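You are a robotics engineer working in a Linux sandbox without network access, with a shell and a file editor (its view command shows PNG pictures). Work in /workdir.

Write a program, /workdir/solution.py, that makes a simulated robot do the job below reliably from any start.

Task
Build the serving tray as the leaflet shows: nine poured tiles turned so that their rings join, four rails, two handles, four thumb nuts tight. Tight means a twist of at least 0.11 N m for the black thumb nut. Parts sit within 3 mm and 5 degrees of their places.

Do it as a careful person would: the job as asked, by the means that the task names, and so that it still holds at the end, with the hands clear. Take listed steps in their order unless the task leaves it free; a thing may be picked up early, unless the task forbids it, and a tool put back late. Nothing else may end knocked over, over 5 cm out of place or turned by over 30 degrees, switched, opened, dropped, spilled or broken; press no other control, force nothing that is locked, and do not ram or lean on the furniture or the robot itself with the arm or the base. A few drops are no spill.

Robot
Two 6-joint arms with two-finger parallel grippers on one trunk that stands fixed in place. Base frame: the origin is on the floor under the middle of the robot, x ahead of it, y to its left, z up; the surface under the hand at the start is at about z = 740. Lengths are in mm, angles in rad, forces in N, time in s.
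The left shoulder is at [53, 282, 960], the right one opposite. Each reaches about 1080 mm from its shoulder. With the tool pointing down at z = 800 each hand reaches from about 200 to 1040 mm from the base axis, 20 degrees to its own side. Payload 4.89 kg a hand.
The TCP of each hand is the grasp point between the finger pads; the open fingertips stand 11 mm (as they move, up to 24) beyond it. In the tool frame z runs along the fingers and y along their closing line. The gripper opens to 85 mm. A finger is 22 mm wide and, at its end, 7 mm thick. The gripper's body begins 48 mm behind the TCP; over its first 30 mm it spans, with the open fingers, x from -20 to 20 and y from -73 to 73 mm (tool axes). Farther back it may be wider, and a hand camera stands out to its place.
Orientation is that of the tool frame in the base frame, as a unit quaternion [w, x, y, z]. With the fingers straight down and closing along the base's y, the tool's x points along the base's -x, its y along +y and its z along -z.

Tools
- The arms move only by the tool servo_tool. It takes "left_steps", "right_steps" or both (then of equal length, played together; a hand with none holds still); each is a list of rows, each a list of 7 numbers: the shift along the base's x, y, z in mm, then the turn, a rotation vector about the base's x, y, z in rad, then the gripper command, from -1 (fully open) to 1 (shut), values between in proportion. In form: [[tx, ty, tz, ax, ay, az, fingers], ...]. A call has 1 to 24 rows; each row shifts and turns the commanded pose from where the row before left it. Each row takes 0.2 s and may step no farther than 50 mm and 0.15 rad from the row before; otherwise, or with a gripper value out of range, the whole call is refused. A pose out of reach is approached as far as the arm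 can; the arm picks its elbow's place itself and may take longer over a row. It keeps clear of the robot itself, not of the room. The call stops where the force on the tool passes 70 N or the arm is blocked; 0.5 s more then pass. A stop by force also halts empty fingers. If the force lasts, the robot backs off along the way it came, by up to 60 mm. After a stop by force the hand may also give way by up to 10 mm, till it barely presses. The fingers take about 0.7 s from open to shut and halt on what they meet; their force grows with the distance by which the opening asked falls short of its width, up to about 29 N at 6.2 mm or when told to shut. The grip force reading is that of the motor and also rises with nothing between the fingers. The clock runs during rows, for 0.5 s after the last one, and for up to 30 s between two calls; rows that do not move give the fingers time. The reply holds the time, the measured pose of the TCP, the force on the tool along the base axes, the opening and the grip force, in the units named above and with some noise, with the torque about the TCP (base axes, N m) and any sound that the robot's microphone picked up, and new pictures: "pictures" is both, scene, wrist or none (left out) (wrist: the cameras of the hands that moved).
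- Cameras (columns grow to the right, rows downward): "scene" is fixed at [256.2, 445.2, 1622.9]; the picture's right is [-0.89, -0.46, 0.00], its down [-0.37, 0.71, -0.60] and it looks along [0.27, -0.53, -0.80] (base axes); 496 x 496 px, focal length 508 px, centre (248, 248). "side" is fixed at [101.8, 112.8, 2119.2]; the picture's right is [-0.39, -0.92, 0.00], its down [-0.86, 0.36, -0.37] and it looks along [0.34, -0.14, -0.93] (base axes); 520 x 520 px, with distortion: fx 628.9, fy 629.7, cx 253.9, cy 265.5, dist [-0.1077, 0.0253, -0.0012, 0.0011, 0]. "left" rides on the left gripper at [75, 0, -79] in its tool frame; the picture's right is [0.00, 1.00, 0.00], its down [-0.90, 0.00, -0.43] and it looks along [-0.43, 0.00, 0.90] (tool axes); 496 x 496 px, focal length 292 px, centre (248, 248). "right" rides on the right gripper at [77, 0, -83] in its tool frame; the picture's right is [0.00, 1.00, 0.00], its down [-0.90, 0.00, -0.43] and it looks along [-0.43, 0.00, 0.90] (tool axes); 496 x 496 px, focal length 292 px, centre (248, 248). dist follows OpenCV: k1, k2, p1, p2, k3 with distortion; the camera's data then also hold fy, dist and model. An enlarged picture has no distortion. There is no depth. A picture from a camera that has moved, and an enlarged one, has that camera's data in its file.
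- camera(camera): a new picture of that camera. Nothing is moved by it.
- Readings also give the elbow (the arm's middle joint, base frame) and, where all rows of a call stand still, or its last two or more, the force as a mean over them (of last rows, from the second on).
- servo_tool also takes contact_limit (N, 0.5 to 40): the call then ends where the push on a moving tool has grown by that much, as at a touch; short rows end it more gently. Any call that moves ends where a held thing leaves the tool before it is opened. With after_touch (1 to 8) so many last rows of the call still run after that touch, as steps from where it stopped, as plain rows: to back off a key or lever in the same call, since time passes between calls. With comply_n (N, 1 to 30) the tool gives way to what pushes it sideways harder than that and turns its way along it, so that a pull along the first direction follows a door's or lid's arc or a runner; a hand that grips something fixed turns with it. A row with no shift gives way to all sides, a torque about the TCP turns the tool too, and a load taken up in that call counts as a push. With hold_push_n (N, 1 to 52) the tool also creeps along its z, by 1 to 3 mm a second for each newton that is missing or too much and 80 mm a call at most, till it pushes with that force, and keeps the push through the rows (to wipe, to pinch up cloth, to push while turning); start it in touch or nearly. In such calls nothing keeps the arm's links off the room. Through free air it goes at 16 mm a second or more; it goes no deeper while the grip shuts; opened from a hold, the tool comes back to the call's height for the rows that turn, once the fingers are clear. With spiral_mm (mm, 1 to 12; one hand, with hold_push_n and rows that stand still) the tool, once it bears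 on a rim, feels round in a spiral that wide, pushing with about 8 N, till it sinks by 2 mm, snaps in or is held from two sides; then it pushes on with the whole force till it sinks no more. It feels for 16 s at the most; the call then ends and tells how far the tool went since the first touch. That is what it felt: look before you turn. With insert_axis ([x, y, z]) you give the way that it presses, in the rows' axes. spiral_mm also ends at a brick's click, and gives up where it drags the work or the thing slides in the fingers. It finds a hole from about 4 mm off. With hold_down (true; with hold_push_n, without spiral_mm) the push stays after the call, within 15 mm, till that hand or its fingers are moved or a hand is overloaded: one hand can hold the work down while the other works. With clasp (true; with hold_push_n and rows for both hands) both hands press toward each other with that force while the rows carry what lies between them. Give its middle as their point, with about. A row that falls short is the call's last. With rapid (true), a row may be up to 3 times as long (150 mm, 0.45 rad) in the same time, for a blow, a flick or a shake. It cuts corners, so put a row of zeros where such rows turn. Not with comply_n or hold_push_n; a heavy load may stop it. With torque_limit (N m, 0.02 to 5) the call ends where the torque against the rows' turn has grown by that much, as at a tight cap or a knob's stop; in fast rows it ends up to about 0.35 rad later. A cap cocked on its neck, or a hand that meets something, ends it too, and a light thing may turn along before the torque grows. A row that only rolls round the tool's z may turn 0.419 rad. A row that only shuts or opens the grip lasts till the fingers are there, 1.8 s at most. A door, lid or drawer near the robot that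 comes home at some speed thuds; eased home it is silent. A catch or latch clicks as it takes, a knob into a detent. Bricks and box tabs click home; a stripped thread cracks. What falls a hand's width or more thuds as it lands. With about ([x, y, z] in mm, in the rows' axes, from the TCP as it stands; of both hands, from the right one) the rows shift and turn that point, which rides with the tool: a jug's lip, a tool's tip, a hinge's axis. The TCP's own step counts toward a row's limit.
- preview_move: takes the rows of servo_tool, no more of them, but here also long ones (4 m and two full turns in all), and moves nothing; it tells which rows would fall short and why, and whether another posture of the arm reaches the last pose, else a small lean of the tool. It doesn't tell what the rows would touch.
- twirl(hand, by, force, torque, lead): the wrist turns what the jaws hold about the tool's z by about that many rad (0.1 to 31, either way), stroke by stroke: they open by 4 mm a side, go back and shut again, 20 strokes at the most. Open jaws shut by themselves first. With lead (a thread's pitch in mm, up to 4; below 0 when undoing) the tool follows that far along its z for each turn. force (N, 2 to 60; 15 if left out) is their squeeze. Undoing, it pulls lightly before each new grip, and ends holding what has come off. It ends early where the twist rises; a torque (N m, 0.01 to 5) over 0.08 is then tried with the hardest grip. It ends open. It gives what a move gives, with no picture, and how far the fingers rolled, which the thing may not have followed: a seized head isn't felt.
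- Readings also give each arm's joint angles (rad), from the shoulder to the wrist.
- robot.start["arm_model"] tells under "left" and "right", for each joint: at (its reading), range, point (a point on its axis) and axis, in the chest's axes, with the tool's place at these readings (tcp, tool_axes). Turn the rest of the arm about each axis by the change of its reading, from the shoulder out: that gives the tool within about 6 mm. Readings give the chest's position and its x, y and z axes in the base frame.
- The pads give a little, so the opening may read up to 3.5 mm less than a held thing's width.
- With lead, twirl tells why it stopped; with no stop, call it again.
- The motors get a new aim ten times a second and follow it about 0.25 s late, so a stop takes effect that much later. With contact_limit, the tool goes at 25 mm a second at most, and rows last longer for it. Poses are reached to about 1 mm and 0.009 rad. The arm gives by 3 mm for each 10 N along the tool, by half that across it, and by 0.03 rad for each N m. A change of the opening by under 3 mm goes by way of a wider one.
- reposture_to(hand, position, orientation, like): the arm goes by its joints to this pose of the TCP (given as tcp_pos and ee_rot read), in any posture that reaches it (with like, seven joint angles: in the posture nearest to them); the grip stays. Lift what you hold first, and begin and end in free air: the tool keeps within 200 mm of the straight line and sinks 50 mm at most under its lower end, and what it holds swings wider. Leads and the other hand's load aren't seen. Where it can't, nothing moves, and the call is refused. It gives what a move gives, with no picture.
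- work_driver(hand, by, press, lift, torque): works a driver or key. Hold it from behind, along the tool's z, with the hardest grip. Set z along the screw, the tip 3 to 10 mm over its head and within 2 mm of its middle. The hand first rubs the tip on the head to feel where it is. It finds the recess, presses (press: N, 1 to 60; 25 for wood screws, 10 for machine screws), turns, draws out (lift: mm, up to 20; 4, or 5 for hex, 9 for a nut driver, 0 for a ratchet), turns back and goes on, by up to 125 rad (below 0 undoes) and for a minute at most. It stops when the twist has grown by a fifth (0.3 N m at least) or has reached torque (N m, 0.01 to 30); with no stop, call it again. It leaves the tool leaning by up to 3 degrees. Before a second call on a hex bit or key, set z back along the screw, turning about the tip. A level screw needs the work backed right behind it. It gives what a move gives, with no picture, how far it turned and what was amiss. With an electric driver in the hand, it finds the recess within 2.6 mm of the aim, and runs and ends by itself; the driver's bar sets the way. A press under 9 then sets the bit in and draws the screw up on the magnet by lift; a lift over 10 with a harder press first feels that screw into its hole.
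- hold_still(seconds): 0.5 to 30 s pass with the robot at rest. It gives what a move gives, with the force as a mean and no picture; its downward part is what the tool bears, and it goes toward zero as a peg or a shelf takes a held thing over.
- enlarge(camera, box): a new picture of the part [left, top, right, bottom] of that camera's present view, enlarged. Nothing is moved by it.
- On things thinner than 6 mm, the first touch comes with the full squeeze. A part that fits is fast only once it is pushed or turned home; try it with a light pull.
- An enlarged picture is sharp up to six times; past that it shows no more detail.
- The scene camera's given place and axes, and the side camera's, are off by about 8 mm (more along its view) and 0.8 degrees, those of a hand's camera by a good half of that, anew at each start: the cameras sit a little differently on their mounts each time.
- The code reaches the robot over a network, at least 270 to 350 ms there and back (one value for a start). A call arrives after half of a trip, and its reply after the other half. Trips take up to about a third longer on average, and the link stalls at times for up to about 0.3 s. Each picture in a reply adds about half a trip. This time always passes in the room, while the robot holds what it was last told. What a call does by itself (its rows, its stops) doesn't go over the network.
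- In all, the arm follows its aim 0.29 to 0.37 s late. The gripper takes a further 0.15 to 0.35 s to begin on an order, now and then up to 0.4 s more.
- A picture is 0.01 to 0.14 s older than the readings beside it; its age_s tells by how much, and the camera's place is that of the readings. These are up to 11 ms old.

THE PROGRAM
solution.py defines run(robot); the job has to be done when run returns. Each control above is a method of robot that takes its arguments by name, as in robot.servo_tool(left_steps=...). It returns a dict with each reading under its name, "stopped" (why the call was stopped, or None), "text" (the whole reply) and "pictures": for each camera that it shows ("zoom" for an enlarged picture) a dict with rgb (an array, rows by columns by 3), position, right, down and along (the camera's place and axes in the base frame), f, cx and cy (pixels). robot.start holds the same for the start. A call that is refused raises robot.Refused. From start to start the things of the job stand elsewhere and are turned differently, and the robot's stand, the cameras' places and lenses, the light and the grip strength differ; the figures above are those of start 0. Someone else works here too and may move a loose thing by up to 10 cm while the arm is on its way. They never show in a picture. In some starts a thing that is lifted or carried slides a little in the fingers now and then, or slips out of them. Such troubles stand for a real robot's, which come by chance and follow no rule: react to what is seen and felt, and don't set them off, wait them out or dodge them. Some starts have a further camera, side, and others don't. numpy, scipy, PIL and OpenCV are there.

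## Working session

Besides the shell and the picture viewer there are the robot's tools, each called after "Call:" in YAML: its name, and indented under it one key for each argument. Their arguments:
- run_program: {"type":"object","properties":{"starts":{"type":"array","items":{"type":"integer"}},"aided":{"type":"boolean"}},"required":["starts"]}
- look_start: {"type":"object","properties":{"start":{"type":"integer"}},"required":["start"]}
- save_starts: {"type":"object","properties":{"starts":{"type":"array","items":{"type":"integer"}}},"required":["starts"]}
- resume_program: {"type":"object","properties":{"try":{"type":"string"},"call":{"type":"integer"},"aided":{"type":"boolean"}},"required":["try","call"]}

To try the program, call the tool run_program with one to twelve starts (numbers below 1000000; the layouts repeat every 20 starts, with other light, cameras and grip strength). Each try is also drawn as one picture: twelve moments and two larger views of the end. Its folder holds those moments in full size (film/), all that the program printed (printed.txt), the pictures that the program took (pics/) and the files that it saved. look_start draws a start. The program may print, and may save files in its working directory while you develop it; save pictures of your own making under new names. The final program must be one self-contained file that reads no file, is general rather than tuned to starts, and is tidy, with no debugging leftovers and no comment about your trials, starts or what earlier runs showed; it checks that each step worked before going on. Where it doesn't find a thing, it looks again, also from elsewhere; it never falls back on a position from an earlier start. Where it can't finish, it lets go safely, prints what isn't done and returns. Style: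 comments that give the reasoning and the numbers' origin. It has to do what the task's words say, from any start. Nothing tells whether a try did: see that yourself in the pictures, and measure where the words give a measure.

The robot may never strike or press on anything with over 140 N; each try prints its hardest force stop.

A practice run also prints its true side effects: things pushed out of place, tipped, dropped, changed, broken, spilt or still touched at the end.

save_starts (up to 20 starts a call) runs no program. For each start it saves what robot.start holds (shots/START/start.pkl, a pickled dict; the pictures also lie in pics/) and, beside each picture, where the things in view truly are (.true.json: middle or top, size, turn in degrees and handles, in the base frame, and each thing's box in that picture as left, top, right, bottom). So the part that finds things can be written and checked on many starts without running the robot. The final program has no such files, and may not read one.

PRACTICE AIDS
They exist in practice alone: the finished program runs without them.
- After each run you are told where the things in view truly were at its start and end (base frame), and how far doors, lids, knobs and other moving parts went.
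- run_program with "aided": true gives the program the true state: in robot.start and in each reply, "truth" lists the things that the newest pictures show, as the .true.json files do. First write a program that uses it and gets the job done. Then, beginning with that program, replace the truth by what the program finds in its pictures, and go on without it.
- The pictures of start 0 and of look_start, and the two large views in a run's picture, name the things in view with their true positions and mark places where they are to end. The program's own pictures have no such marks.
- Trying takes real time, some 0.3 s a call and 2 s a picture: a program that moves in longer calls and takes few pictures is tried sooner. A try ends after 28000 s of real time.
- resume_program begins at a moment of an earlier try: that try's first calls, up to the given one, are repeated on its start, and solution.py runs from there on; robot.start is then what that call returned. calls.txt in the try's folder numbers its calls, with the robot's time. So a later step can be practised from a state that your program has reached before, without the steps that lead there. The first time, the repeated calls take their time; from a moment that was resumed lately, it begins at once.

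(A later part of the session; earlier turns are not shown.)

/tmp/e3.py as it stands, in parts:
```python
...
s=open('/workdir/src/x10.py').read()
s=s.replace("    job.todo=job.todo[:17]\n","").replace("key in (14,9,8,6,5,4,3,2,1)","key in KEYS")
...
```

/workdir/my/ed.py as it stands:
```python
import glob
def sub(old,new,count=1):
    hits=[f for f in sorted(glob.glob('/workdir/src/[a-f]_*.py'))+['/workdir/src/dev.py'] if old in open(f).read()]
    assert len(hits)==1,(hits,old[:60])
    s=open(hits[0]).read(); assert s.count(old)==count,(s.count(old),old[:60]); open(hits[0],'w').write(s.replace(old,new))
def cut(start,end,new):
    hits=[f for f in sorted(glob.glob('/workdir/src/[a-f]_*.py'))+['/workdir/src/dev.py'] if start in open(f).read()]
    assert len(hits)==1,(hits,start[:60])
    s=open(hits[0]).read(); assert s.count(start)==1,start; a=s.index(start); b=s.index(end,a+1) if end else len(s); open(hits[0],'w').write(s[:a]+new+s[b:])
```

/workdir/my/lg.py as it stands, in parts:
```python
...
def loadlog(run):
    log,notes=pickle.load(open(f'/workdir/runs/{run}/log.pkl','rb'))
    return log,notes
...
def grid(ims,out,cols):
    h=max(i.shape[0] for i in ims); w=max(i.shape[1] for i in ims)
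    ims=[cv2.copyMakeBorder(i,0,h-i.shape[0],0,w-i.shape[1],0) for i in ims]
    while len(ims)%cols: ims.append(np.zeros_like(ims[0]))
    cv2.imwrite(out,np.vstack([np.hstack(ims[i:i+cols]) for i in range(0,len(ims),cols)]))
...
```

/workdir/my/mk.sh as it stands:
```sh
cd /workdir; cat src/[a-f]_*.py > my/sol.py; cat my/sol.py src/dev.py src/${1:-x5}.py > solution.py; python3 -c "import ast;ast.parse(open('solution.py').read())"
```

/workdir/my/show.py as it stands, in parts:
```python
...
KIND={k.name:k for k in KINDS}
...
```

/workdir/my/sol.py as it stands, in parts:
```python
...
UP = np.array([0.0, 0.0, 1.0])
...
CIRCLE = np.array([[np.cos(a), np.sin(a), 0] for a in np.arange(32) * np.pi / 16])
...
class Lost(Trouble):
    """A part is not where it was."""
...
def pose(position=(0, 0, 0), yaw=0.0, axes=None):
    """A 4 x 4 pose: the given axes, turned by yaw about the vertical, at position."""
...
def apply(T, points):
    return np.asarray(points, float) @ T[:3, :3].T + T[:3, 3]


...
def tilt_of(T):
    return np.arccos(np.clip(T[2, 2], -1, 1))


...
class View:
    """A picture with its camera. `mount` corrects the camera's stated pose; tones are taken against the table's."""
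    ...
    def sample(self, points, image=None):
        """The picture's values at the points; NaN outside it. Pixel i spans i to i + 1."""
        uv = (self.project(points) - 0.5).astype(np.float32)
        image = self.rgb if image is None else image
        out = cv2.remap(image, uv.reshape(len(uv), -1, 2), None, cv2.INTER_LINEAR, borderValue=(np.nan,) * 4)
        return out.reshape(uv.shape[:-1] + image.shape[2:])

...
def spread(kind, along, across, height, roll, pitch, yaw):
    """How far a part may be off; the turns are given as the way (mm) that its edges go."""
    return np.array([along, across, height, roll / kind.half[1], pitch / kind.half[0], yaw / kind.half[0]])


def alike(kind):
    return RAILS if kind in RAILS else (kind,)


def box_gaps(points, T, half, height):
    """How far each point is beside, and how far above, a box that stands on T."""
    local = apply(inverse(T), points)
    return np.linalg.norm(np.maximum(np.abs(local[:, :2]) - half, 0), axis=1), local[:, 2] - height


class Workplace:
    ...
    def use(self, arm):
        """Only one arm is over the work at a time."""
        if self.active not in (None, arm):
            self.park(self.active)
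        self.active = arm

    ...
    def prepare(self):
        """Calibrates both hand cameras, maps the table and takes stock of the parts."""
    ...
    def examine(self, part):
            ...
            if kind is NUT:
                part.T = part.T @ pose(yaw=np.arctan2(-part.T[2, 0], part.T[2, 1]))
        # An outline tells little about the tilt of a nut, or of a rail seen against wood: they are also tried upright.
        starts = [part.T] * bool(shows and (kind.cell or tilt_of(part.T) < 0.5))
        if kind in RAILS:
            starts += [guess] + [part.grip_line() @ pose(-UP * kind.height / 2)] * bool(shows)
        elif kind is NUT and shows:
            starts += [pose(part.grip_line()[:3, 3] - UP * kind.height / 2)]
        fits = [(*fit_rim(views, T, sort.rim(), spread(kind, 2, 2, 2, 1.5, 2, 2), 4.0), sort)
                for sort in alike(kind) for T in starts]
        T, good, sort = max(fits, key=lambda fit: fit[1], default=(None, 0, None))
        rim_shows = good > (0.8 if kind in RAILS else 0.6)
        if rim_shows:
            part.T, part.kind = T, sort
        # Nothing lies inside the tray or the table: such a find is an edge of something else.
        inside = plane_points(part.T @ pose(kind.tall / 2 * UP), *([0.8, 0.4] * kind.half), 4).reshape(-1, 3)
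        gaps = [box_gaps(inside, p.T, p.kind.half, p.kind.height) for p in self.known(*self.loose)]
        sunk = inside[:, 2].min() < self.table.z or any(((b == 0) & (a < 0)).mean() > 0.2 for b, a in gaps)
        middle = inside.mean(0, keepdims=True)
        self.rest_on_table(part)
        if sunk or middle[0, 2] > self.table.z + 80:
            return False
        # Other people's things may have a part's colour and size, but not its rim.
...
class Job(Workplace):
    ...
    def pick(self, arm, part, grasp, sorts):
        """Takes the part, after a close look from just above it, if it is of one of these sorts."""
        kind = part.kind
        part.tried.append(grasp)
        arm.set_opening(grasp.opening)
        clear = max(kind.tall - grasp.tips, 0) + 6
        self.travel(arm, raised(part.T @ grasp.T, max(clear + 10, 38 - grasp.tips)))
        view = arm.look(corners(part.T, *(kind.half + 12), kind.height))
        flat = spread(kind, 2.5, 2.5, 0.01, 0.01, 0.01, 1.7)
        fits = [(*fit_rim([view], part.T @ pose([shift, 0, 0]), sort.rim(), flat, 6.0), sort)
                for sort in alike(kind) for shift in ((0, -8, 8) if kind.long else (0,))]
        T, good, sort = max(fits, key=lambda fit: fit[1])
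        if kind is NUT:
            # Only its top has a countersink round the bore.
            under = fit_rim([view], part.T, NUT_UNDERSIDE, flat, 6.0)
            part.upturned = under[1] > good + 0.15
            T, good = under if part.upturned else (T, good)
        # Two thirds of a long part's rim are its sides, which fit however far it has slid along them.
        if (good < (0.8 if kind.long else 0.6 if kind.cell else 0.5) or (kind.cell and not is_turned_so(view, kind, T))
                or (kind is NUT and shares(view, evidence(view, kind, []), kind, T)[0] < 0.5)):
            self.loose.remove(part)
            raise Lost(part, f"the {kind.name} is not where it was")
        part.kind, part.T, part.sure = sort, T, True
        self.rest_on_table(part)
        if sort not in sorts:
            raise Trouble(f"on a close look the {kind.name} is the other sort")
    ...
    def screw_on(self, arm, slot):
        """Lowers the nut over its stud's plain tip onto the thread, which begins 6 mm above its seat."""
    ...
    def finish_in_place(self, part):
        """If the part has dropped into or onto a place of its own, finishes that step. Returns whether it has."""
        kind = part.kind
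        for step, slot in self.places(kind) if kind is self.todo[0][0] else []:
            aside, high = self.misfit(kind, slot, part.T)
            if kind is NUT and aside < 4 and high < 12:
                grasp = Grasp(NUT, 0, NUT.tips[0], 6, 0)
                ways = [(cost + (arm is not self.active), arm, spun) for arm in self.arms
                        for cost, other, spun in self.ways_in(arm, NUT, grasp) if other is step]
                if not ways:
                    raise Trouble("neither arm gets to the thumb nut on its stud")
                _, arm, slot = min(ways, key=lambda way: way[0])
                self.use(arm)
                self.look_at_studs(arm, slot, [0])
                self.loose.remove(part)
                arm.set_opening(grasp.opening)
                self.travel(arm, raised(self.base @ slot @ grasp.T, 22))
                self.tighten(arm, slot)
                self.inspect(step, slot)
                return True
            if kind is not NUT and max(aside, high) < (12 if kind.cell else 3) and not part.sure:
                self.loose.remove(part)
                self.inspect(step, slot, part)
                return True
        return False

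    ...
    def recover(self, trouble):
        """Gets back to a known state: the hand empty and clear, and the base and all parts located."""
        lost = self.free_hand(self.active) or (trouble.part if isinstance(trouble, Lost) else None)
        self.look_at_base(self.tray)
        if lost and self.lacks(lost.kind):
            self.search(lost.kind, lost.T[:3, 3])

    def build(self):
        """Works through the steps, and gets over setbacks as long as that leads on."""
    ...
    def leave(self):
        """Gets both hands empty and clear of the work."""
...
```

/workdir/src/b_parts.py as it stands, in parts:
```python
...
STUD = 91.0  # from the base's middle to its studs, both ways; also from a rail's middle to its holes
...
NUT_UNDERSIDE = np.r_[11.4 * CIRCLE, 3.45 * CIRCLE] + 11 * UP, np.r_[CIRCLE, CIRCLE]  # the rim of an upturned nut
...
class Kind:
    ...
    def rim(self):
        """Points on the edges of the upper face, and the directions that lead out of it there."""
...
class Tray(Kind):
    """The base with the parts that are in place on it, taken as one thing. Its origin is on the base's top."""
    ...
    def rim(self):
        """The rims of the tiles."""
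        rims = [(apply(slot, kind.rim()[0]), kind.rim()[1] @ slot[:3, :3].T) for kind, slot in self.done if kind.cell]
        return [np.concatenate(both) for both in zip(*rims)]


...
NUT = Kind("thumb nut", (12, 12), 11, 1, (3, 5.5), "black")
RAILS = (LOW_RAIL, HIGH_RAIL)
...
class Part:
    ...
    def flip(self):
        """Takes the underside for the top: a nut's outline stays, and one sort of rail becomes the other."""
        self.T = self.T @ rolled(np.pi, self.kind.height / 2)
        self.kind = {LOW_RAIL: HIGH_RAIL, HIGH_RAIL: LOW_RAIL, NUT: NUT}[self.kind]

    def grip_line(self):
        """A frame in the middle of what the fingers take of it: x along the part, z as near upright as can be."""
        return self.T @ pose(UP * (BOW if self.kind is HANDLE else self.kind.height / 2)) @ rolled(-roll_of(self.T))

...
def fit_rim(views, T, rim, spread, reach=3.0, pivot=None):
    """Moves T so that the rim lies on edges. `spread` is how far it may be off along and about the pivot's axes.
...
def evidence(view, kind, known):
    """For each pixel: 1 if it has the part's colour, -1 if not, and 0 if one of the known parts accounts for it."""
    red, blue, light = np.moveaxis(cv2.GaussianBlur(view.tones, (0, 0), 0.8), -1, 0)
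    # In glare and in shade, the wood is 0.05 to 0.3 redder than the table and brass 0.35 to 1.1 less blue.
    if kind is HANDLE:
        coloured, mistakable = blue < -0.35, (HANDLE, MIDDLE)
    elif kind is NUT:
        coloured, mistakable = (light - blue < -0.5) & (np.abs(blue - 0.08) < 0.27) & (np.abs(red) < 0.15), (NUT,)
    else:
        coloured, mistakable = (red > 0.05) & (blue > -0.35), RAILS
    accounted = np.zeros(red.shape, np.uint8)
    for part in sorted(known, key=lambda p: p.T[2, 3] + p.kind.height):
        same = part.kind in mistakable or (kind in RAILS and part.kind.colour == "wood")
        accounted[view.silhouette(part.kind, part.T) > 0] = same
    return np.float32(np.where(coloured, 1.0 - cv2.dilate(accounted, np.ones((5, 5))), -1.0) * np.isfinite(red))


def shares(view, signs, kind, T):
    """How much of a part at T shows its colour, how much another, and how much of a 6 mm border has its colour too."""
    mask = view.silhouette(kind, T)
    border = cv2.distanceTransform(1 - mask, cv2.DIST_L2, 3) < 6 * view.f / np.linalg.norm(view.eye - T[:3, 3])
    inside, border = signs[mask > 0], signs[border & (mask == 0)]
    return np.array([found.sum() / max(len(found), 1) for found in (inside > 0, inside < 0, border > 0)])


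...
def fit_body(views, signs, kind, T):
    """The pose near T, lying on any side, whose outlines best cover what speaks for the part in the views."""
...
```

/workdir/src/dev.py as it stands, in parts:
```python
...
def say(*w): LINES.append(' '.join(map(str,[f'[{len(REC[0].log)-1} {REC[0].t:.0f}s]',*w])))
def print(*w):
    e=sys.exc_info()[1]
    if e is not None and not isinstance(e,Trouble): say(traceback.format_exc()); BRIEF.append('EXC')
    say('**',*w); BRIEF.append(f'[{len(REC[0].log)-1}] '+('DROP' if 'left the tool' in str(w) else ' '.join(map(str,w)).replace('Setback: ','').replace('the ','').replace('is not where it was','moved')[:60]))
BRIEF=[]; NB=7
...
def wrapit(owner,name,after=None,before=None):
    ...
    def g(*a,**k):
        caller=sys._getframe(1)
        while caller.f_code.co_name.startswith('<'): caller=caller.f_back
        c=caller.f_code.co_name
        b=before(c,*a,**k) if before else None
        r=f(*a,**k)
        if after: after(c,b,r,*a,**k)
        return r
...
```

View /workdir/my/o.png

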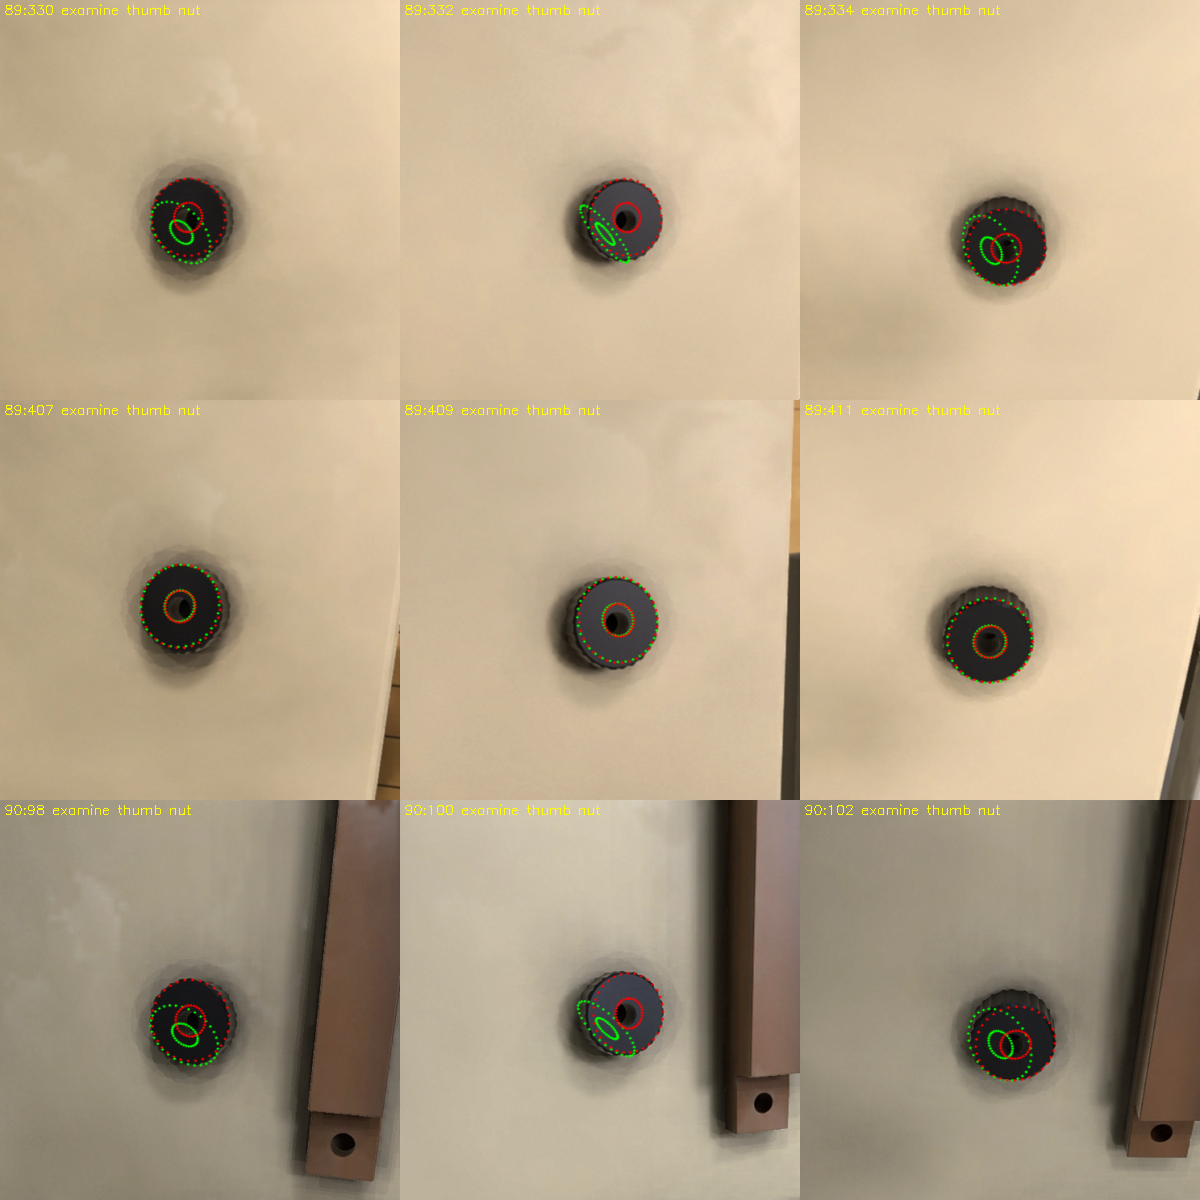

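```bash
cd /workdir && cat > /tmp/e5.py <<'EOF'
import sys; sys.path.insert(0,'/workdir/my')
from ed import *
sub('''def box_gaps(points, T, half, height):''','''def best_face(views, kind, starts, leeway, reach):
    """Fits the rims that such a part may show from above. Returns the best: (pose, share, sort, whether upturned)."""
    # Only a nut's top has a countersink round the bore, and only that way up does it take the thread.
    faces = [(sort, sort.rim()) for sort in alike(kind)] + [(NUT, NUT_UNDERSIDE)] * (kind is NUT)
    fits = [(*fit_rim(views, T, rim, leeway, reach), sort, rim is NUT_UNDERSIDE) for sort, rim in faces for T in starts]
    return max(fits, key=lambda fit: fit[1], default=(None, 0.0, kind, False))


def box_gaps(points, T, half, height):''')
cut('''        fits = [(*fit_rim(views, T, sort.rim(), spread(kind, 2, 2, 2, 1.5, 2, 2), 4.0), sort)''','''        # Nothing lies inside''','''        T, good, sort, part.upturned = best_face(views, kind, starts, spread(kind, 2, 2, 2, 1.5, 2, 2), 4.0)
        rim_shows = good > (0.8 if kind in RAILS else 0.6)
        if rim_shows:
            part.T, part.kind = T, sort
''')
cut('''        flat = spread(kind, 2.5, 2.5, 0.01, 0.01, 0.01, 1.7)''','''        # Two thirds of a long''','''        starts = [part.T @ pose([shift, 0, 0]) for shift in ((0, -8, 8) if kind.long else (0,))]
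        T, good, sort, part.upturned = best_face([view], kind, starts, spread(kind, 2.5, 2.5, 0.01, 0.01, 0.01, 1.7), 6)
''')
sub('''(np.abs(blue - 0.08) < 0.27) & (np.abs(red) < 0.15), (NUT,)''','''(np.abs(blue - 0.13) < 0.32) & (np.abs(red) < 0.15), (NUT,)''')
sub('''            if kind is NUT and aside < 4 and high < 12:''','''            if kind is NUT and aside < 4 and high < 12 and not part.upturned:''')
sub("""    while caller.f_code.co_name.startswith('<'): caller""","""    while caller.f_code.co_name.startswith(('<','best_face')): caller""")
EOF
python3 /tmp/e5.py; sh my/mk.sh x5;  awk 'length>120 {print FILENAME": "FNR}' src/[a-f]_*.py
cat > /tmp/t7.py <<'EOF'
import sys; sys.path.insert(0,'/workdir/my')
from offline import *
for run in ('022_start89','022_start90','022_start85','022_start88'):
  log,notes=loadlog(run); k=0
  for n in notes:
    if isinstance(n,dict) and n['tag']=='body' and 'nut' in n['kind']:
        k+=1
        if k>9: break
        views=[View(pic(log,i),m,tt) for (i,m),tt in zip(n['views'],n['tts'])]
        known=[Part(KIND[a] if a in KIND else Tray(),T) for a,T in n['known']]
        signs=[evidence(v,NUT,known) for v in views]
        T=fit_body(views,signs,NUT,n['T0']); p=Part(NUT,T)
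        sh=np.mean([shares(v,s,NUT,T) for v,s in zip(views,signs)],0)
        if T[2,2]<0: p.flip()
        p.T = p.T @ pose(yaw=np.arctan2(-p.T[2, 0], p.T[2, 1]))
        starts=[p.T]*bool(tilt_of(p.T)<0.5)+[pose(p.grip_line()[:3, 3] - UP * 5.5)]
        T2,good,_,up=best_face(views,NUT,starts,spread(NUT,2,2,2,1.5,2,2),4.0)
        print(run,n['views'][-1][0],sh,'body tilt',round(np.degrees(tilt_of(p.T))),T2[:3,3].round(1),'tilt',round(np.degrees(tilt_of(T2))),round(good,2),up)
EOF
python3 /tmp/t7.py
```

```text
022_start89 75 [0.98 0.02 0.05] body tilt 12 [ 691.5 -112.1  740.8] tilt 1 0.74 False
022_start89 109 [0.87 0.13 0.01] body tilt 23 [475.6 322.8 740.6] tilt 2 0.67 True
022_start89 143 [0.97 0.03 0.05] body tilt 12 [ 613.4 -278.5  740.3] tilt 1 0.68 True
022_start89 334 [0.83 0.17 0.04] body tilt 66 [481.2 327.3 740.4] tilt 0 0.62 True
022_start89 348 [0.71 0.29 0.06] body tilt 69 [475.5 333.4 740.3] tilt 1 0.78 True
022_start89 373 [0.99 0.01 0.75] body tilt 19 [ 504.5 -424.2  789.3] tilt 3 0.05 True
022_start89 397 [0.8  0.2  0.05] body tilt 68 [475.5 333.2 740.6] tilt 1 0.77 True
022_start89 411 [0.8  0.2  0.01] body tilt 21 [469.1 340.3 740.6] tilt 2 0.72 True
022_start89 448 [0.83 0.17 0.06] body tilt 68 [524.3 132.  773.2] tilt 1 0.54 True
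022_start90 102 [0.82 0.18 0.06] body tilt 64 [758.1 228.4 740.5] tilt 2 0.71 True
022_start90 137 [0.99 0.01 0.06] body tilt 7 [779.5 -99.5 740.1] tilt 1 0.79 True
022_start90 171 [0.89 0.11 0.01] body tilt 14 [721.7 181.6 740.6] tilt 1 0.8 True
022_start90 185 [0.85 0.15 0.01] body tilt 12 [751.9 232.7 740.7] tilt 0 0.77 True
022_start90 363 [0.9  0.1  0.01] body tilt 14 [723.2 183.7 740.4] tilt 1 0.79 False
022_start90 406 [0.84 0.16 0.03] body tilt 58 [633.5 241.8 773.1] tilt 1 0.57 True
022_start90 420 [0.86 0.14 0.03] body tilt 38 [629.5 245.8 773.2] tilt 2 0.58 True
022_start90 446 [0.84 0.16 0.06] body tilt 69 [629.5 245.4 773.2] tilt 1 0.65 True
022_start90 460 [0.86 0.14 0.03] body tilt 37 [624.8 248.2 773.1] tilt 1 0.53 True
022_start85 97 [0.97 0.03 0.04] body tilt 13 [ 627.8 -313.   740.3] tilt 1 0.76 True
022_start85 131 [0.88 0.12 0.01] body tilt 12 [792.2 334.  740.5] tilt 1 0.81 True
022_start85 165 [0.98 0.02 0.05] body tilt 11 [ 809.6 -222.3  740.2] tilt 1 0.77 True
022_start85 337 [0.97 0.03 0.05] body tilt 7 [ 839.  -222.9  740.6] tilt 1 0.77 False
022_start85 398 [0.89 0.11 0.03] body tilt 49 [610.9 -54.  775.5] tilt 8 0.47 True
022_start85 424 [0.91 0.09 0.02] body tilt 13 [612.5 -53.9 773.6] tilt 1 0.59 True
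022_start85 450 [0.91 0.09 0.02] body tilt 12 [611.4 -54.8 773.6] tilt 2 0.47 True
022_start85 476 [0.9  0.1  0.02] body tilt 14 [610.9 -55.1 773.7] tilt 0 0.51 True
022_start85 502 [0.9  0.1  0.02] body tilt 14 [609.8 -56.9 773.3] tilt 1 0.5 True
022_start88 96 [0.89 0.11 0.01] body tilt 13 [703.8 233.8 740.6] tilt 1 0.74 True
022_start88 130 [0.98 0.02 0.1 ] body tilt 5 [ 614.8 -411.7  740.1] tilt 1 0.71 True
022_start88 166 [0.89 0.11 0.01] body tilt 14 [460.   25.6 740.9] tilt 1 0.66 True
022_start88 351 [0.96 0.04 0.04] body tilt 14 [458.9  24.5 740.3] tilt 1 0.75 False
022_start88 425 [0.9  0.1  0.04] body tilt 14 [ 691.7 -160.4  773.1] tilt 1 0.59 True
022_start88 451 [0.89 0.11 0.02] body tilt 16 [ 691.3 -159.9  773.4] tilt 1 0.57 True
022_start88 477 [0.9  0.1  0.03] body tilt 15 [ 687.3 -161.7  773.4] tilt 1 0.64 True
022_start88 503 [0.9  0.1  0.05] body tilt 16 [ 695.4 -160.4  773.4] tilt 1 0.53 True
022_start88 529 [0.89 0.11 0.04] body tilt 14 [ 696.1 -160.8  774. ] tilt 1 0.66 True
```

```bash
cd /workdir && cat > /tmp/t8.py <<'EOF'
import sys; sys.path.insert(0,'/workdir/my')
from offline import *
ims=[]
for run,idx in (('022_start89',(334,348,397)),('022_start90',(102,406))):
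  log,notes=loadlog(run)
  for n in notes:
    if isinstance(n,dict) and n['tag']=='body' and n['views'][-1][0] in idx:
        views=[View(pic(log,i),m,tt) for (i,m),tt in zip(n['views'],n['tts'])]
        p=Part(NUT,n['T']); T=best_face(views,NUT,[pose(p.grip_line()[:3, 3] - UP * 5.5)],spread(NUT,2,2,2,1.5,2,2),4.0)[0]
        for v in views:
            pts=apply(T,8*CIRCLE[::4]+11*UP); t=v.sample(pts,v.tones); tb=v.sample(apply(T,30*CIRCLE[::4]),v.tones)
            print(run,n['views'][-1][0],'face min',t.min(0),'max',t.max(0),'table',np.nanmedian(tb,0))
            ims.append(cv2.resize(bgr(np.nan_to_num(v.rgb)*0.8+60*(evidence(v,NUT,[])>0)[...,None]*np.array([1,0,0])),(300,300)))
grid(ims,'/workdir/my/o.png',5)
EOF
python3 /tmp/t8.py
```

```text
022_start89 334 face min [-0.15  0.14 -0.66] max [-0.05  0.2  -0.59] table [-0.02  0.01  0.17]
022_start89 334 face min [-0.11  0.24 -0.29] max [-0.07  0.27 -0.21] table [-0.02  0.05  0.23]
022_start89 334 face min [-0.07  0.2  -0.54] max [-0.06  0.21 -0.51] table [-0.02  0.03  0.24]
022_start89 348 face min [-0.12  0.16 -0.68] max [-0.05  0.2  -0.57] table [-0.02  0.01  0.16]
022_start89 348 face min [-0.14  0.23 -0.25] max [-0.06  0.28 -0.18] table [-0.02  0.05  0.26]
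022_start89 348 face min [-0.07  0.2  -0.55] max [-0.06  0.2  -0.52] table [-0.02  0.04  0.23]
022_start89 397 face min [-0.11  0.18 -0.65] max [-0.01  0.26 -0.57] table [-0.02  0.01  0.18]
022_start89 397 face min [-0.11  0.24 -0.29] max [-0.06  0.29 -0.2 ] table [-0.02  0.05  0.24]
022_start89 397 face min [-0.1   0.2  -0.55] max [-0.06  0.2  -0.52] table [-0.02  0.04  0.23]
022_start90 102 face min [-0.14  0.14 -0.72] max [-0.01  0.21 -0.66] table [ 0.  -0.   0.1]
022_start90 102 face min [-0.11  0.23 -0.32] max [-0.06  0.27 -0.23] table [-0.01  0.01  0.21]
022_start90 102 face min [-0.13  0.16 -0.61] max [-0.02  0.22 -0.56] table [-0.   -0.    0.11]
022_start90 406 face min [-0.14  0.13 -0.73] max [-0.02  0.21 -0.63] table [ 0.02 -0.04 -0.02]
022_start90 406 face min [-0.12  0.22 -0.34] max [-0.08  0.27 -0.24] table [0.   0.   0.21]
022_start90 406 face min [-0.09  0.16 -0.6 ] max [-0.02  0.24 -0.49] table [ 0.   -0.01  0.11]
```

```bash
cd /workdir && cat > /tmp/e6.py <<'EOF'
import sys; sys.path.insert(0,'/workdir/my')
from ed import *
sub('''    # In glare and in shade, the wood is 0.05 to 0.3 redder than the table and brass 0.35 to 1.1 less blue.
''','''    # In glare and in shade, the wood is 0.05 to 0.3 redder than the table and brass 0.35 to 1.1 less blue.
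    # A nut is 0.5 to 0.7 darker; in glare only 0.2, but then it is 0.25 bluer, which no shadow is.
''')
cut('''        coloured, mistakable = (light - blue < -0.5)''','''    else:
        coloured, mistakable = (red''','''        coloured = (light - 2 * blue < -0.55) & (np.abs(blue - 0.1) < 0.3) & (np.abs(red) < 0.16)
        mistakable = (NUT,)
''')
sub('''rim_shows = good > (0.8 if kind in RAILS else 0.6)''','''rim_shows = good > (0.8 if kind in RAILS else 0.5 if kind is NUT else 0.6)''')
EOF
python3 /tmp/e6.py; sh my/mk.sh x5; python3 /tmp/t7.py | awk 'NR<20'
cat > src/x11.py <<'EOF'
# dev: nuts on edge, upturned on a stud, cornered
def experiment(robot):
    job=Job(robot); job.prepare(); job.todo=job.todo[9:]
    plain=Job.turn_over; close=Job.close_on; state=dict(cut=False,n=0)
    def close_on(s,arm,tool,kind,*a):
        if state['cut'] and sys._getframe(1).f_code.co_name=='turn_over':
            state['n']+=1
            if state['n']%2==0: raise Lost(Part(NUT,pose(apply(tool,[0,0,24])-12*UP)),'left on edge')
        return close(s,arm,tool,kind,*a)
    Job.close_on=close_on
    nuts=sorted([p for p in job.loose if p.kind is NUT],key=lambda p:p.T[0,3])
    for i,nut in enumerate(nuts[:3]):
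        state['cut']=i>0
        try:
            plan=job.plan(NUT,[nut])
            if plan is None: continue
            arm,part,grasp,_,_=plan
            job.use(arm); job.pick(arm,part,grasp,[NUT]); job.turn_over(arm)
        except Trouble as t:
            print('prep',t)
            try: job.recover(t)
            except Trouble as t: print('prep2',t)
    state['cut']=False; n=[0]
    def turn_over(s,arm):
        n[0]+=1
        if n[0]!=1: return plain(s,arm)
        L=sys._getframe(1).f_locals
        say('UPTURNED ON STUD'); BRIEF.append('<upturned>')
        NUT.rim=lambda: NUT_UNDERSIDE
        s.tighten=lambda arm,slot: 0
        try: s.screw_on(arm,L['slot'])
        finally: del NUT.rim, s.tighten
        raise Lost(Part(NUT,s.base@L['slot']),'injected')
    Job.turn_over=turn_over
    job.build(); job.leave()
NB=30
EOF
cat >> src/dev.py <<'EOF'
class Abort(BaseException): pass
def _guard(c,s,*a):
    if REC[0].t>LIMIT: raise Abort()
wrapit(Job,'recover',None,_guard)
LIMIT=3000
EOF
sed -i 's/    except Exception as e: say(traceback.format_exc()); BRIEF.append(.EXC .+repr/    except BaseException as e: say(traceback.format_exc()); BRIEF.append("EXC "+repr/' src/dev.py; grep -n "BaseException" src/dev.py; sh my/mk.sh x11
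```

```text
022_start89 75 [0.95 0.05 0.02] body tilt 7 [ 691.6 -112.1  740.8] tilt 1 0.78 False
022_start89 109 [0.89 0.11 0.  ] body tilt 11 [475.4 322.8 740.6] tilt 1 0.67 True
022_start89 143 [0.94 0.06 0.01] body tilt 4 [ 613.5 -278.4  740.3] tilt 1 0.68 True
022_start89 334 [0.88 0.12 0.01] body tilt 21 [481.6 327.3 740.4] tilt 2 0.64 True
022_start89 348 [0.89 0.11 0.01] body tilt 40 [475.5 333.4 740.3] tilt 1 0.8 True
022_start89 373 [1.   0.   0.76] body tilt 19 [ 505.3 -423.7  791.6] tilt 3 0.05 False
022_start89 397 [0.88 0.12 0.  ] body tilt 17 [475.8 333.2 740.6] tilt 2 0.76 True
022_start89 411 [0.88 0.12 0.01] body tilt 39 [468.7 340.6 740.7] tilt 2 0.71 True
022_start89 448 [0.86 0.14 0.01] body tilt 14 [524.3 131.9 773.2] tilt 1 0.54 True
022_start90 102 [0.89 0.11 0.02] body tilt 40 [758.1 228.4 740.5] tilt 3 0.71 True
022_start90 137 [0.98 0.02 0.05] body tilt 6 [779.5 -99.5 740.2] tilt 1 0.78 True
022_start90 171 [0.88 0.12 0.01] body tilt 15 [721.8 181.7 740.6] tilt 1 0.8 True
022_start90 185 [0.88 0.12 0.01] body tilt 21 [752.  232.7 740.6] tilt 1 0.77 True
022_start90 363 [0.9  0.1  0.02] body tilt 39 [723.2 183.8 740.4] tilt 1 0.79 False
022_start90 406 [0.87 0.13 0.02] body tilt 38 [633.5 241.8 773.1] tilt 2 0.57 True
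022_start90 420 [0.87 0.13 0.02] body tilt 39 [629.4 245.8 773.2] tilt 2 0.59 True
022_start90 446 [0.87 0.13 0.03] body tilt 40 [629.6 245.4 773.3] tilt 1 0.67 True
022_start90 460 [0.87 0.13 0.02] body tilt 38 [624.8 248.2 773.1] tilt 1 0.55 True
022_start85 97 [0.95 0.05 0.02] body tilt 11 [ 627.8 -313.   740.3] tilt 1 0.76 True
85:    except BaseException as e: say(traceback.format_exc()); BRIEF.append("EXC "+repr(e)[:90])
89:class Abort(BaseException): pass
```

Call:
run_program:
  starts: [85,86,89,90,91,92]

```text
start 85: the program ran to its end; ended at 2393 s after 635 calls; force stops 0; side effects: none; picture: runs/023_start85/film.png
truly, at the start (base frame, mm): 
truly, at the end (base frame, mm): studded base middle [708.0, 34.0, 762.0], turned -93.0 degrees; gold tile middle [703.0, -292.0, 745.0], turned 89.0 degrees; teal tile middle [452.0, -147.0, 745.0], turned -158.0 degrees; teal tile middle [687.0, -211.0, 745.0], turned 37.0 degrees; teal tile middle [552.0, -157.0, 745.0], turned 156.0 degrees; teal tile middle [778.0, -154.0, 745.0], turned 129.0 degrees; blue tile middle [807.0, -294.0, 745.0], turned 124.0 degrees; blue tile middle [659.0, -124.0, 745.0], turned 82.0 degrees; blue tile middle [559.0, -327.0, 745.0], turned -15.0 degrees; blue tile middle [926.0, -224.0, 745.0], turned 121.0 degrees; walnut rail middle [617.0, 38.0, 761.0], turned 87.0 degrees; walnut rail middle [799.0, 30.0, 761.0], turned -93.0 degrees; walnut rail middle [712.0, 125.0, 761.0], turned 178.0 degrees; walnut rail middle [704.0, -58.0, 761.0], turned 177.0 degrees; gold handle middle [712.0, 125.0, 788.0], turned 178.0 degrees; gold handle middle [704.0, -58.0, 788.0], turned -2.0 degrees
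left to do: 0 | [86] prep thumb nut lay upside down and had to be turned [114] prep left on edge [156] prep2 no thumb nut is to be found [172] prep left on edge [244] prep2 no thumb nut is to be found [254] thumb nut has been laid down anew. [308] thumb nut has been laid down anew. <upturned> [473] injected. [508] thumb nut lay upside down and had to be turned.

start 86: the program ran to its end; ended at 1934 s after 482 calls; force stops 0; side effects: none; picture: runs/023_start86/film.png
truly, at the start (base frame, mm): 
truly, at the end (base frame, mm): studded base middle [564.0, 44.0, 762.0], turned 86.0 degrees; gold tile middle [729.0, -343.0, 745.0], turned 25.0 degrees; teal tile middle [618.0, -133.0, 745.0], turned 18.0 degrees; teal tile middle [791.0, -92.0, 745.0], turned 15.0 degrees; teal tile middle [539.0, -239.0, 745.0], turned -7.0 degrees; teal tile middle [714.0, -205.0, 745.0], turned 116.0 degrees; blue tile middle [844.0, -306.0, 745.0], turned -11.0 degrees; blue tile middle [715.0, -93.0, 745.0], turned 92.0 degrees; blue tile middle [629.0, -242.0, 745.0], turned -112.0 degrees; blue tile middle [991.0, -223.0, 745.0], turned 43.0 degrees; walnut rail middle [473.0, 50.0, 761.0], turned 86.0 degrees; walnut rail middle [655.0, 37.0, 761.0], turned -94.0 degrees; walnut rail middle [570.0, 135.0, 761.0], turned 176.0 degrees; walnut rail middle [558.0, -48.0, 761.0], turned 176.0 degrees; gold handle middle [570.0, 134.0, 788.0], turned 176.0 degrees; gold handle middle [558.0, -48.0, 788.0], turned 176.0 degrees
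left to do: 0 | [86] prep thumb nut lay upside down and had to be turned [113] prep left on edge [140] prep left on edge [161] thumb nut has been laid down anew. [182] thumb nut has been laid down anew. <upturned> [407] injected. [442] thumb nut lay upside down and had to be turned.

start 89: the program ran to its end; ended at 2318 s after 655 calls; force stops 0; side effects: none; picture: runs/023_start89/film.png
truly, at the start (base frame, mm): 
truly, at the end (base frame, mm): studded base middle [611.0, 37.0, 762.0], turned -93.0 degrees; gold tile middle [548.0, -324.0, 745.0], turned -30.0 degrees; teal tile middle [429.0, -13.0, 745.0], turned 145.0 degrees; teal tile middle [804.0, -304.0, 745.0], turned 62.0 degrees; teal tile middle [374.0, -284.0, 745.0], turned 90.0 degrees; teal tile middle [547.0, -124.0, 745.0], turned 82.0 degrees; blue tile middle [358.0, -141.0, 745.0], turned -5.0 degrees; blue tile middle [637.0, -171.0, 745.0], turned 36.0 degrees; blue tile middle [456.0, -108.0, 745.0], turned -24.0 degrees; blue tile middle [681.0, -275.0, 745.0], turned 82.0 degrees; walnut rail middle [520.0, 42.0, 761.0], turned -93.0 degrees; walnut rail middle [702.0, 32.0, 761.0], turned 87.0 degrees; walnut rail middle [616.0, 128.0, 761.0], turned 177.0 degrees; walnut rail middle [606.0, -54.0, 761.0], turned 177.0 degrees; gold handle middle [616.0, 128.0, 788.0], turned 177.0 degrees; gold handle middle [606.0, -54.0, 788.0], turned -3.0 degrees
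left to do: 0 | [84] prep thumb nut lay upside down and had to be turned [112] prep left on edge [154] prep2 no thumb nut is to be found [170] prep left on edge [224] prep2 no thumb nut is to be found [234] thumb nut has been laid down anew. [283] no thumb nut is to be found. [438] thumb nut has been laid down anew. <upturned> [467] injected. [485] thumb nut moved. [520] thumb nut lay upside down and had to be turned.

start 90: the program ran to its end; ended at 2387 s after 642 calls; force stops 0; side effects: none; picture: runs/023_start90/film.png
truly, at the start (base frame, mm): 
truly, at the end (base frame, mm): studded base middle [557.0, 139.0, 762.0], turned -82.0 degrees; gold tile middle [972.0, -294.0, 745.0], turned 93.0 degrees; teal tile middle [694.0, -59.0, 745.0], turned 68.0 degrees; teal tile middle [853.0, -100.0, 745.0], turned 178.0 degrees; teal tile middle [552.0, -228.0, 745.0], turned -109.0 degrees; teal tile middle [863.0, -192.0, 745.0], turned 41.0 degrees; blue tile middle [740.0, -245.0, 745.0], turned 1.0 degrees; blue tile middle [464.0, -33.0, 745.0], turned -2.0 degrees; blue tile middle [720.0, -135.0, 745.0], turned -97.0 degrees; blue tile middle [774.0, 54.0, 745.0], turned -51.0 degrees; walnut rail middle [467.0, 127.0, 761.0], turned 98.0 degrees; walnut rail middle [648.0, 151.0, 761.0], turned 98.0 degrees; walnut rail middle [545.0, 230.0, 761.0], turned -172.0 degrees; walnut rail middle [570.0, 49.0, 761.0], turned 8.0 degrees; gold handle middle [546.0, 229.0, 788.0], turned -172.0 degrees; gold handle middle [570.0, 49.0, 788.0], turned -173.0 degrees
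left to do: 0 | [91] prep thumb nut lay upside down and had to be turned [119] prep left on edge [147] prep left on edge [195] prep2 no thumb nut is to be found [205] thumb nut has been laid down anew. [263] thumb nut has been laid down anew. [355] DROP [377] upper rail has been laid down anew. <upturned> [497] injected. [532] thumb nut lay upside down and had to be turned.

start 91: the program ran to its end; ended at 1952 s after 507 calls; force stops 0; side effects: none; picture: runs/023_start91/film.png
truly, at the start (base frame, mm): 
truly, at the end (base frame, mm): studded base middle [655.0, -75.0, 762.0], turned -88.0 degrees; gold tile middle [404.0, -102.0, 745.0], turned -157.0 degrees; teal tile middle [489.0, -84.0, 745.0], turned -146.0 degrees; teal tile middle [445.0, -183.0, 745.0], turned -15.0 degrees; teal tile middle [522.0, -460.0, 745.0], turned 67.0 degrees; teal tile middle [713.0, -318.0, 745.0], turned 41.0 degrees; blue tile middle [942.0, -343.0, 745.0], turned -126.0 degrees; blue tile middle [558.0, -242.0, 745.0], turned 9.0 degrees; blue tile middle [422.0, -270.0, 745.0], turned -37.0 degrees; blue tile middle [686.0, -223.0, 745.0], turned 91.0 degrees; walnut rail middle [747.0, -72.0, 761.0], turned 92.0 degrees; walnut rail middle [564.0, -80.0, 761.0], turned 92.0 degrees; walnut rail middle [660.0, -167.0, 761.0], turned -178.0 degrees; walnut rail middle [651.0, 16.0, 761.0], turned -178.0 degrees; gold handle middle [651.0, 16.0, 788.0], turned 2.0 degrees; gold handle middle [660.0, -167.0, 788.0], turned 2.0 degrees
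left to do: 0 | [86] prep thumb nut lay upside down and had to be turned [113] prep left on edge [140] prep left on edge [161] thumb nut has been laid down anew. [182] thumb nut has been laid down anew. [202] on a close look lower rail is other sort. <upturned> [350] injected. [385] thumb nut lay upside down and had to be turned.

start 92: the program ran to its end; ended at 3135 s after 1000 calls; force stops 0; side effects: none; picture: runs/023_start92/film.png
truly, at the start (base frame, mm): 
truly, at the end (base frame, mm): studded base middle [632.0, 91.0, 762.0], turned -93.0 degrees; gold tile middle [644.0, -90.0, 745.0], turned 12.0 degrees; teal tile middle [472.0, -47.0, 745.0], turned 61.0 degrees; teal tile middle [417.0, -268.0, 745.0], turned -35.0 degrees; teal tile middle [571.0, -229.0, 745.0], turned 164.0 degrees; teal tile middle [570.0, -116.0, 745.0], turned 92.0 degrees; blue tile middle [728.0, -255.0, 745.0], turned 94.0 degrees; blue tile middle [737.0, -176.0, 745.0], turned 164.0 degrees; blue tile middle [429.0, -169.0, 745.0], turned -97.0 degrees; blue tile middle [725.0, -85.0, 745.0], turned 77.0 degrees; walnut rail middle [724.0, 87.0, 761.0], turned -93.0 degrees; walnut rail middle [541.0, 95.0, 761.0], turned -92.0 degrees; walnut rail middle [637.0, 183.0, 761.0], turned 177.0 degrees; walnut rail middle [629.0, 0.0, 761.0], turned 177.0 degrees; gold handle middle [637.0, 182.0, 788.0], turned -3.0 degrees; gold handle middle [629.0, 1.0, 788.0], turned -2.0 degrees
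left to do: 4 | [87] prep thumb nut lay upside down and had to be turned [101] prep thumb nut moved [155] prep2 no thumb nut is to be found [172] prep left on edge [226] prep2 no thumb nut is to be found [236] thumb nut has been laid down anew. [291] no thumb nut is to be found. [461] no thumb nut is to be found. [510] no thumb nut is to be found. [559] no thumb nut is to be found. [608] no thumb nut is to be found. [657] no thumb nut is to be found. [706] no thumb nut is to be found. [755] no thumb nut is to be found. [804] no thumb nut is to be found. [853] no thumb nut is to be found. [902] no thumb nut is to be found. [951] no thumb nut is to be found. [1000] no thumb nut is to be found. EXC Abort()
```

```bash
cd /workdir; for s in 85 89 90 92; do echo == $s; grep -E "left on edge|patches|body|examined|to be found|SET_RIGHT|shares sus|moved|not where" runs/023_start$s/dev.txt | sed -E 's/ [0-9]+s\]/]/; s/  +/ /g' | cut -c1-150 | head -32; done
```

```text
== 85
[97] body thumb nut [ 627.6 -314.2 740.2] roll -12 pitch 2 [[0.98, 0.02, 0.01], [0.93, 0.07, 0.01], [0.96, 0.04, 0.01]]
[97] examined True thumb nut [ 627.5 -312.7 740.3] tilt 0 roll 0 on table True
[114] ** prep left on edge
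[125] body thumb nut [798.4 332.5 751.5] roll -95 pitch -33 [[0.69, 0.31, 0.0], [0.65, 0.35, 0.0], [0.89, 0.11, 0.0]]
[125] examined False thumb nut [796. 343.3 752.3] tilt 90 roll 90 on table True
[125] patches []
[127] patches []
[129] patches []
[131] patches []
[133] patches []
[135] patches []
[137] patches []
[139] patches []
[142] patches []
[144] patches []
[146] patches []
[148] patches [([631.0, -394.0], 0.61)]
[154] body thumb nut [ 608.1 -414.9 798.7] roll -177 pitch -23 [[1.0, 0.0, 0.76], [0.97, 0.03, 0.81], [0.92, 0.08, 0.71]]
[154] examined False thumb nut [ 603.9 -416.4 788.7] tilt 24 roll 24 on table False
[156] patches []
[156] ** prep2 no thumb nut is to be found
[172] ** prep left on edge
[183] body thumb nut [ 622.6 -256.2 750.2] roll 87 pitch 1 [[0.86, 0.14, 0.02], [0.93, 0.07, 0.01], [0.96, 0.04, 0.0]]
[183] examined True thumb nut [ 622.5 -256.2 752.3] tilt 90 roll 90 on table True
[183] patches [([606.0, -418.0], 0.54), ([621.0, -403.0], 0.54)]
[189] body thumb nut [ 601.5 -428.2 808.1] roll 172 pitch -13 [[0.95, 0.05, 0.88], [0.99, 0.01, 0.67], [0.91, 0.09, 0.75]]
[189] examined False thumb nut [ 598.7 -428.9 797.5] tilt 15 roll 15 on table False
[195] body thumb nut [ 604.9 -420.2 800. ] roll -178 pitch -21 [[1.0, 0.0, 0.81], [1.0, 0.0, 0.71], [0.99, 0.01, 0.74]]
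[195] examined False thumb nut [ 601.3 -421.9 789.7] tilt 21 roll 21 on table False
[197] patches [([582.0, -472.0], 0.86), ([591.0, -433.0], 0.82)]
[203] body thumb nut [ 592.6 -459.1 801.4] roll -178 pitch -3 [[0.99, 0.01, 0.58], [0.98, 0.02, 0.68], [0.99, 0.01, 0.68]]
[203] examined False thumb nut [ 592.6 -458.3 790.4] tilt 4 roll 4 on table False
== 89
[95] body thumb nut [ 708.2 -168.7 750.8] roll 179 pitch 4 [[0.96, 0.04, 0.02], [0.96, 0.04, 0.03], [0.97, 0.03, 0.01]]
[95] examined True thumb nut [ 708.4 -168.6 740.2] tilt 0 roll 0 on table True
[112] ** prep left on edge
[123] body thumb nut [492.5 292.9 750.9] roll 75 pitch -5 [[0.58, 0.42, 0.0], [0.84, 0.16, 0.02], [0.81, 0.19, 0.02]]
[123] examined False thumb nut [492.4 292.8 752.2] tilt 90 roll 90 on table True
[123] patches []
[125] patches []
[127] patches []
[129] patches []
[131] patches []
[133] patches []
[135] patches []
[137] patches []
[140] patches []
[142] patches [([527.0, -400.0], 0.66)]
[148] body thumb nut [ 507.6 -420.5 799.4] roll 162 pitch 18 [[1.0, 0.0, 0.76], [0.99, 0.01, 0.73], [0.96, 0.04, 0.74]]
[148] examined False thumb nut [ 503.6 -422.9 789.4] tilt 25 roll 25 on table False
[150] patches [([528.0, -397.0], 0.88)]
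[152] patches []
[154] patches []
[154] ** prep2 no thumb nut is to be found
[170] ** prep left on edge
[181] body thumb nut [ 609.7 -240.5 750.7] roll 86 pitch 24 [[0.83, 0.17, 0.02], [0.82, 0.18, 0.01], [0.82, 0.18, 0.01]]
[181] examined True thumb nut [ 609.7 -240.5 752.2] tilt 90 roll 90 on table True
[181] patches [([527.0, -395.0], 0.91), ([497.0, -431.0], 0.82)]
[187] body thumb nut [ 507.7 -418. 795.3] roll -163 pitch 21 [[1.0, 0.0, 0.64], [0.99, 0.01, 0.73], [0.96, 0.04, 0.71]]
[187] examined False thumb nut [ 503.5 -420.8 785.5] tilt 27 roll 27 on table False
[193] body thumb nut [ 499.7 -438.2 812.3] roll 170 pitch -4 [[0.96, 0.04, 0.77], [0.95, 0.05, 0.68], [0.92, 0.08, 0.76]]
[193] examined False thumb nut [ 497.6 -438.2 801.5] tilt 11 roll 11 on table False
[195] patches []
[197] patches [([528.0, -398.0], 0.73)]
[199] patches []
== 90
[102] body thumb nut [784.7 225.5 744.3] roll -37 pitch 15 [[0.85, 0.15, 0.0], [0.89, 0.11, 0.01], [0.91, 0.09, 0.03]]
[102] examined True thumb nut [787.1 227.2 740. ] tilt 0 roll 0 on table True
[119] ** prep left on edge
[130] body thumb nut [780. -62.9 751.1] roll 88 pitch 19 [[0.83, 0.17, 0.01], [0.98, 0.02, 0.07], [0.93, 0.07, 0.05]]
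[130] examined True thumb nut [780. -62.9 752. ] tilt 90 roll 90 on table True
[147] ** prep left on edge
[158] body thumb nut [695.2 217.9 750.8] roll 85 pitch 33 [[0.7, 0.3, 0.0], [0.64, 0.36, 0.0], [0.91, 0.09, 0.0]]
[158] examined False thumb nut [695.2 217.9 752. ] tilt 90 roll 90 on table True
[158] patches []
[160] patches []
[162] patches []
[164] patches []
[166] patches [([692.0, 211.0], 0.52)]
[168] patches [([693.0, 214.0], 0.61)]
[170] patches [([697.0, 214.0], 0.55)]
[172] patches []
[175] patches []
[177] patches []
[179] patches [([624.0, -301.0], 0.68)]
[185] body thumb nut [ 607.6 -319.7 799.8] roll 162 pitch -8 [[1.0, 0.0, 0.76], [1.0, 0.0, 0.71], [0.99, 0.01, 0.76]]
[185] examined False thumb nut [ 604.4 -321.7 789.5] tilt 20 roll 20 on table False
[187] patches [([634.0, -292.0], 0.73)]
[193] body thumb nut [ 624.2 -299. 804.3] roll 172 pitch 15 [[0.94, 0.06, 0.68], [0.97, 0.03, 0.66], [0.97, 0.03, 0.73]]
[193] examined False thumb nut [ 621.6 -296.9 793.8] tilt 18 roll 18 on table False
[195] patches []
[195] ** prep2 no thumb nut is to be found
[195] SET_RIGHT
[216] body thumb nut [ 627.7 -150.7 740.9] roll -12 pitch 2 [[0.99, 0.01, 0.03], [0.97, 0.03, 0.05], [0.98, 0.02, 0.03]]
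[216] examined True thumb nut [ 627.8 -149.1 740. ] tilt 0 roll 0 on table True
[216] patches [([624.0, -300.0], 0.73)]
[222] body thumb nut [ 608. -319. 799.6] roll 159 pitch 6 [[1.0, 0.0, 0.74], [1.0, 0.0, 0.71], [0.99, 0.01, 0.73]]
[222] examined False thumb nut [ 604.5 -321.1 789.3] tilt 22 roll 22 on table False
== 92
[98] body thumb nut [492.9 353.4 740.2] roll -5 pitch 7 [[0.95, 0.05, 0.01], [0.89, 0.11, 0.01], [0.9, 0.1, 0.0]]
[98] examined True thumb nut [491.9 354.4 740.1] tilt 0 roll 0 on table True
[101] ** prep the thumb nut is not where it was
[106] patches [([568.0, -347.0], 0.98), ([670.0, -326.0], 0.73)]
[112] body thumb nut [ 556. -370. 796.] roll 169 pitch -18 [[1.0, 0.0, 0.62], [1.0, 0.0, 0.71], [0.99, 0.01, 0.71]]
[112] examined False thumb nut [ 552.9 -372.4 785.7] tilt 21 roll 21 on table False
[118] body thumb nut [ 648.1 -330.6 796.8] roll -171 pitch -22 [[0.98, 0.02, 0.69], [0.99, 0.01, 0.63], [1.0, 0.0, 0.72]]
[118] examined False thumb nut [ 644.5 -333.3 786.7] tilt 24 roll 24 on table False
[120] patches [([673.0, -326.0], 0.71), ([616.0, -326.0], 0.54)]
[126] body thumb nut [ 599. -329.8 810.3] roll 165 pitch 44 [[0.91, 0.09, 0.84], [0.93, 0.07, 0.59], [0.95, 0.05, 0.73]]
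[126] examined False thumb nut [ 602.4 -337.7 803.4] tilt 51 roll 51 on table False
[128] patches [([665.0, -326.0], 0.8), ([569.0, -350.0], 0.75)]
[130] patches []
[132] patches [([692.0, -355.0], 0.71)]
[138] body thumb nut [ 668.8 -356.5 819.7] roll 167 pitch 6 [[0.97, 0.03, 0.82], [0.96, 0.04, 0.81], [0.95, 0.05, 0.61]]
[138] examined False thumb nut [ 666.3 -357.3 809. ] tilt 14 roll 14 on table False
[140] patches [([669.0, -319.0], 0.8), ([570.0, -352.0], 0.62)]
[142] patches [([673.0, -322.0], 0.89)]
[144] patches []
[147] patches []
[149] patches []
[151] patches []
[153] patches []
[155] patches []
[155] ** prep2 no thumb nut is to be found
[172] ** prep left on edge
[183] body thumb nut [ 670.7 -199.9 751.3] roll 84 pitch 3 [[0.83, 0.17, 0.03], [0.89, 0.11, 0.02], [0.95, 0.05, 0.02]]
[183] examined True thumb nut [ 670.7 -199.8 752.1] tilt 90 roll 90 on table True
[189] body thumb nut [ 644.7 -333.8 797.6] roll -167 pitch 25 [[0.96, 0.04, 0.69], [0.99, 0.01, 0.63], [1.0, 0.0, 0.71]]
[189] examined False thumb nut [ 648.2 -330. 787.9] tilt 28 roll 28 on table False
[189] patches [([670.0, -320.0], 0.84), ([568.0, -350.0], 0.77)]
[195] body thumb nut [ 555.8 -370.9 796.4] roll 163 pitch -13 [[1.0, 0.0, 0.68], [1.0, 0.0, 0.71], [1.0, 0.0, 0.73]]
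```

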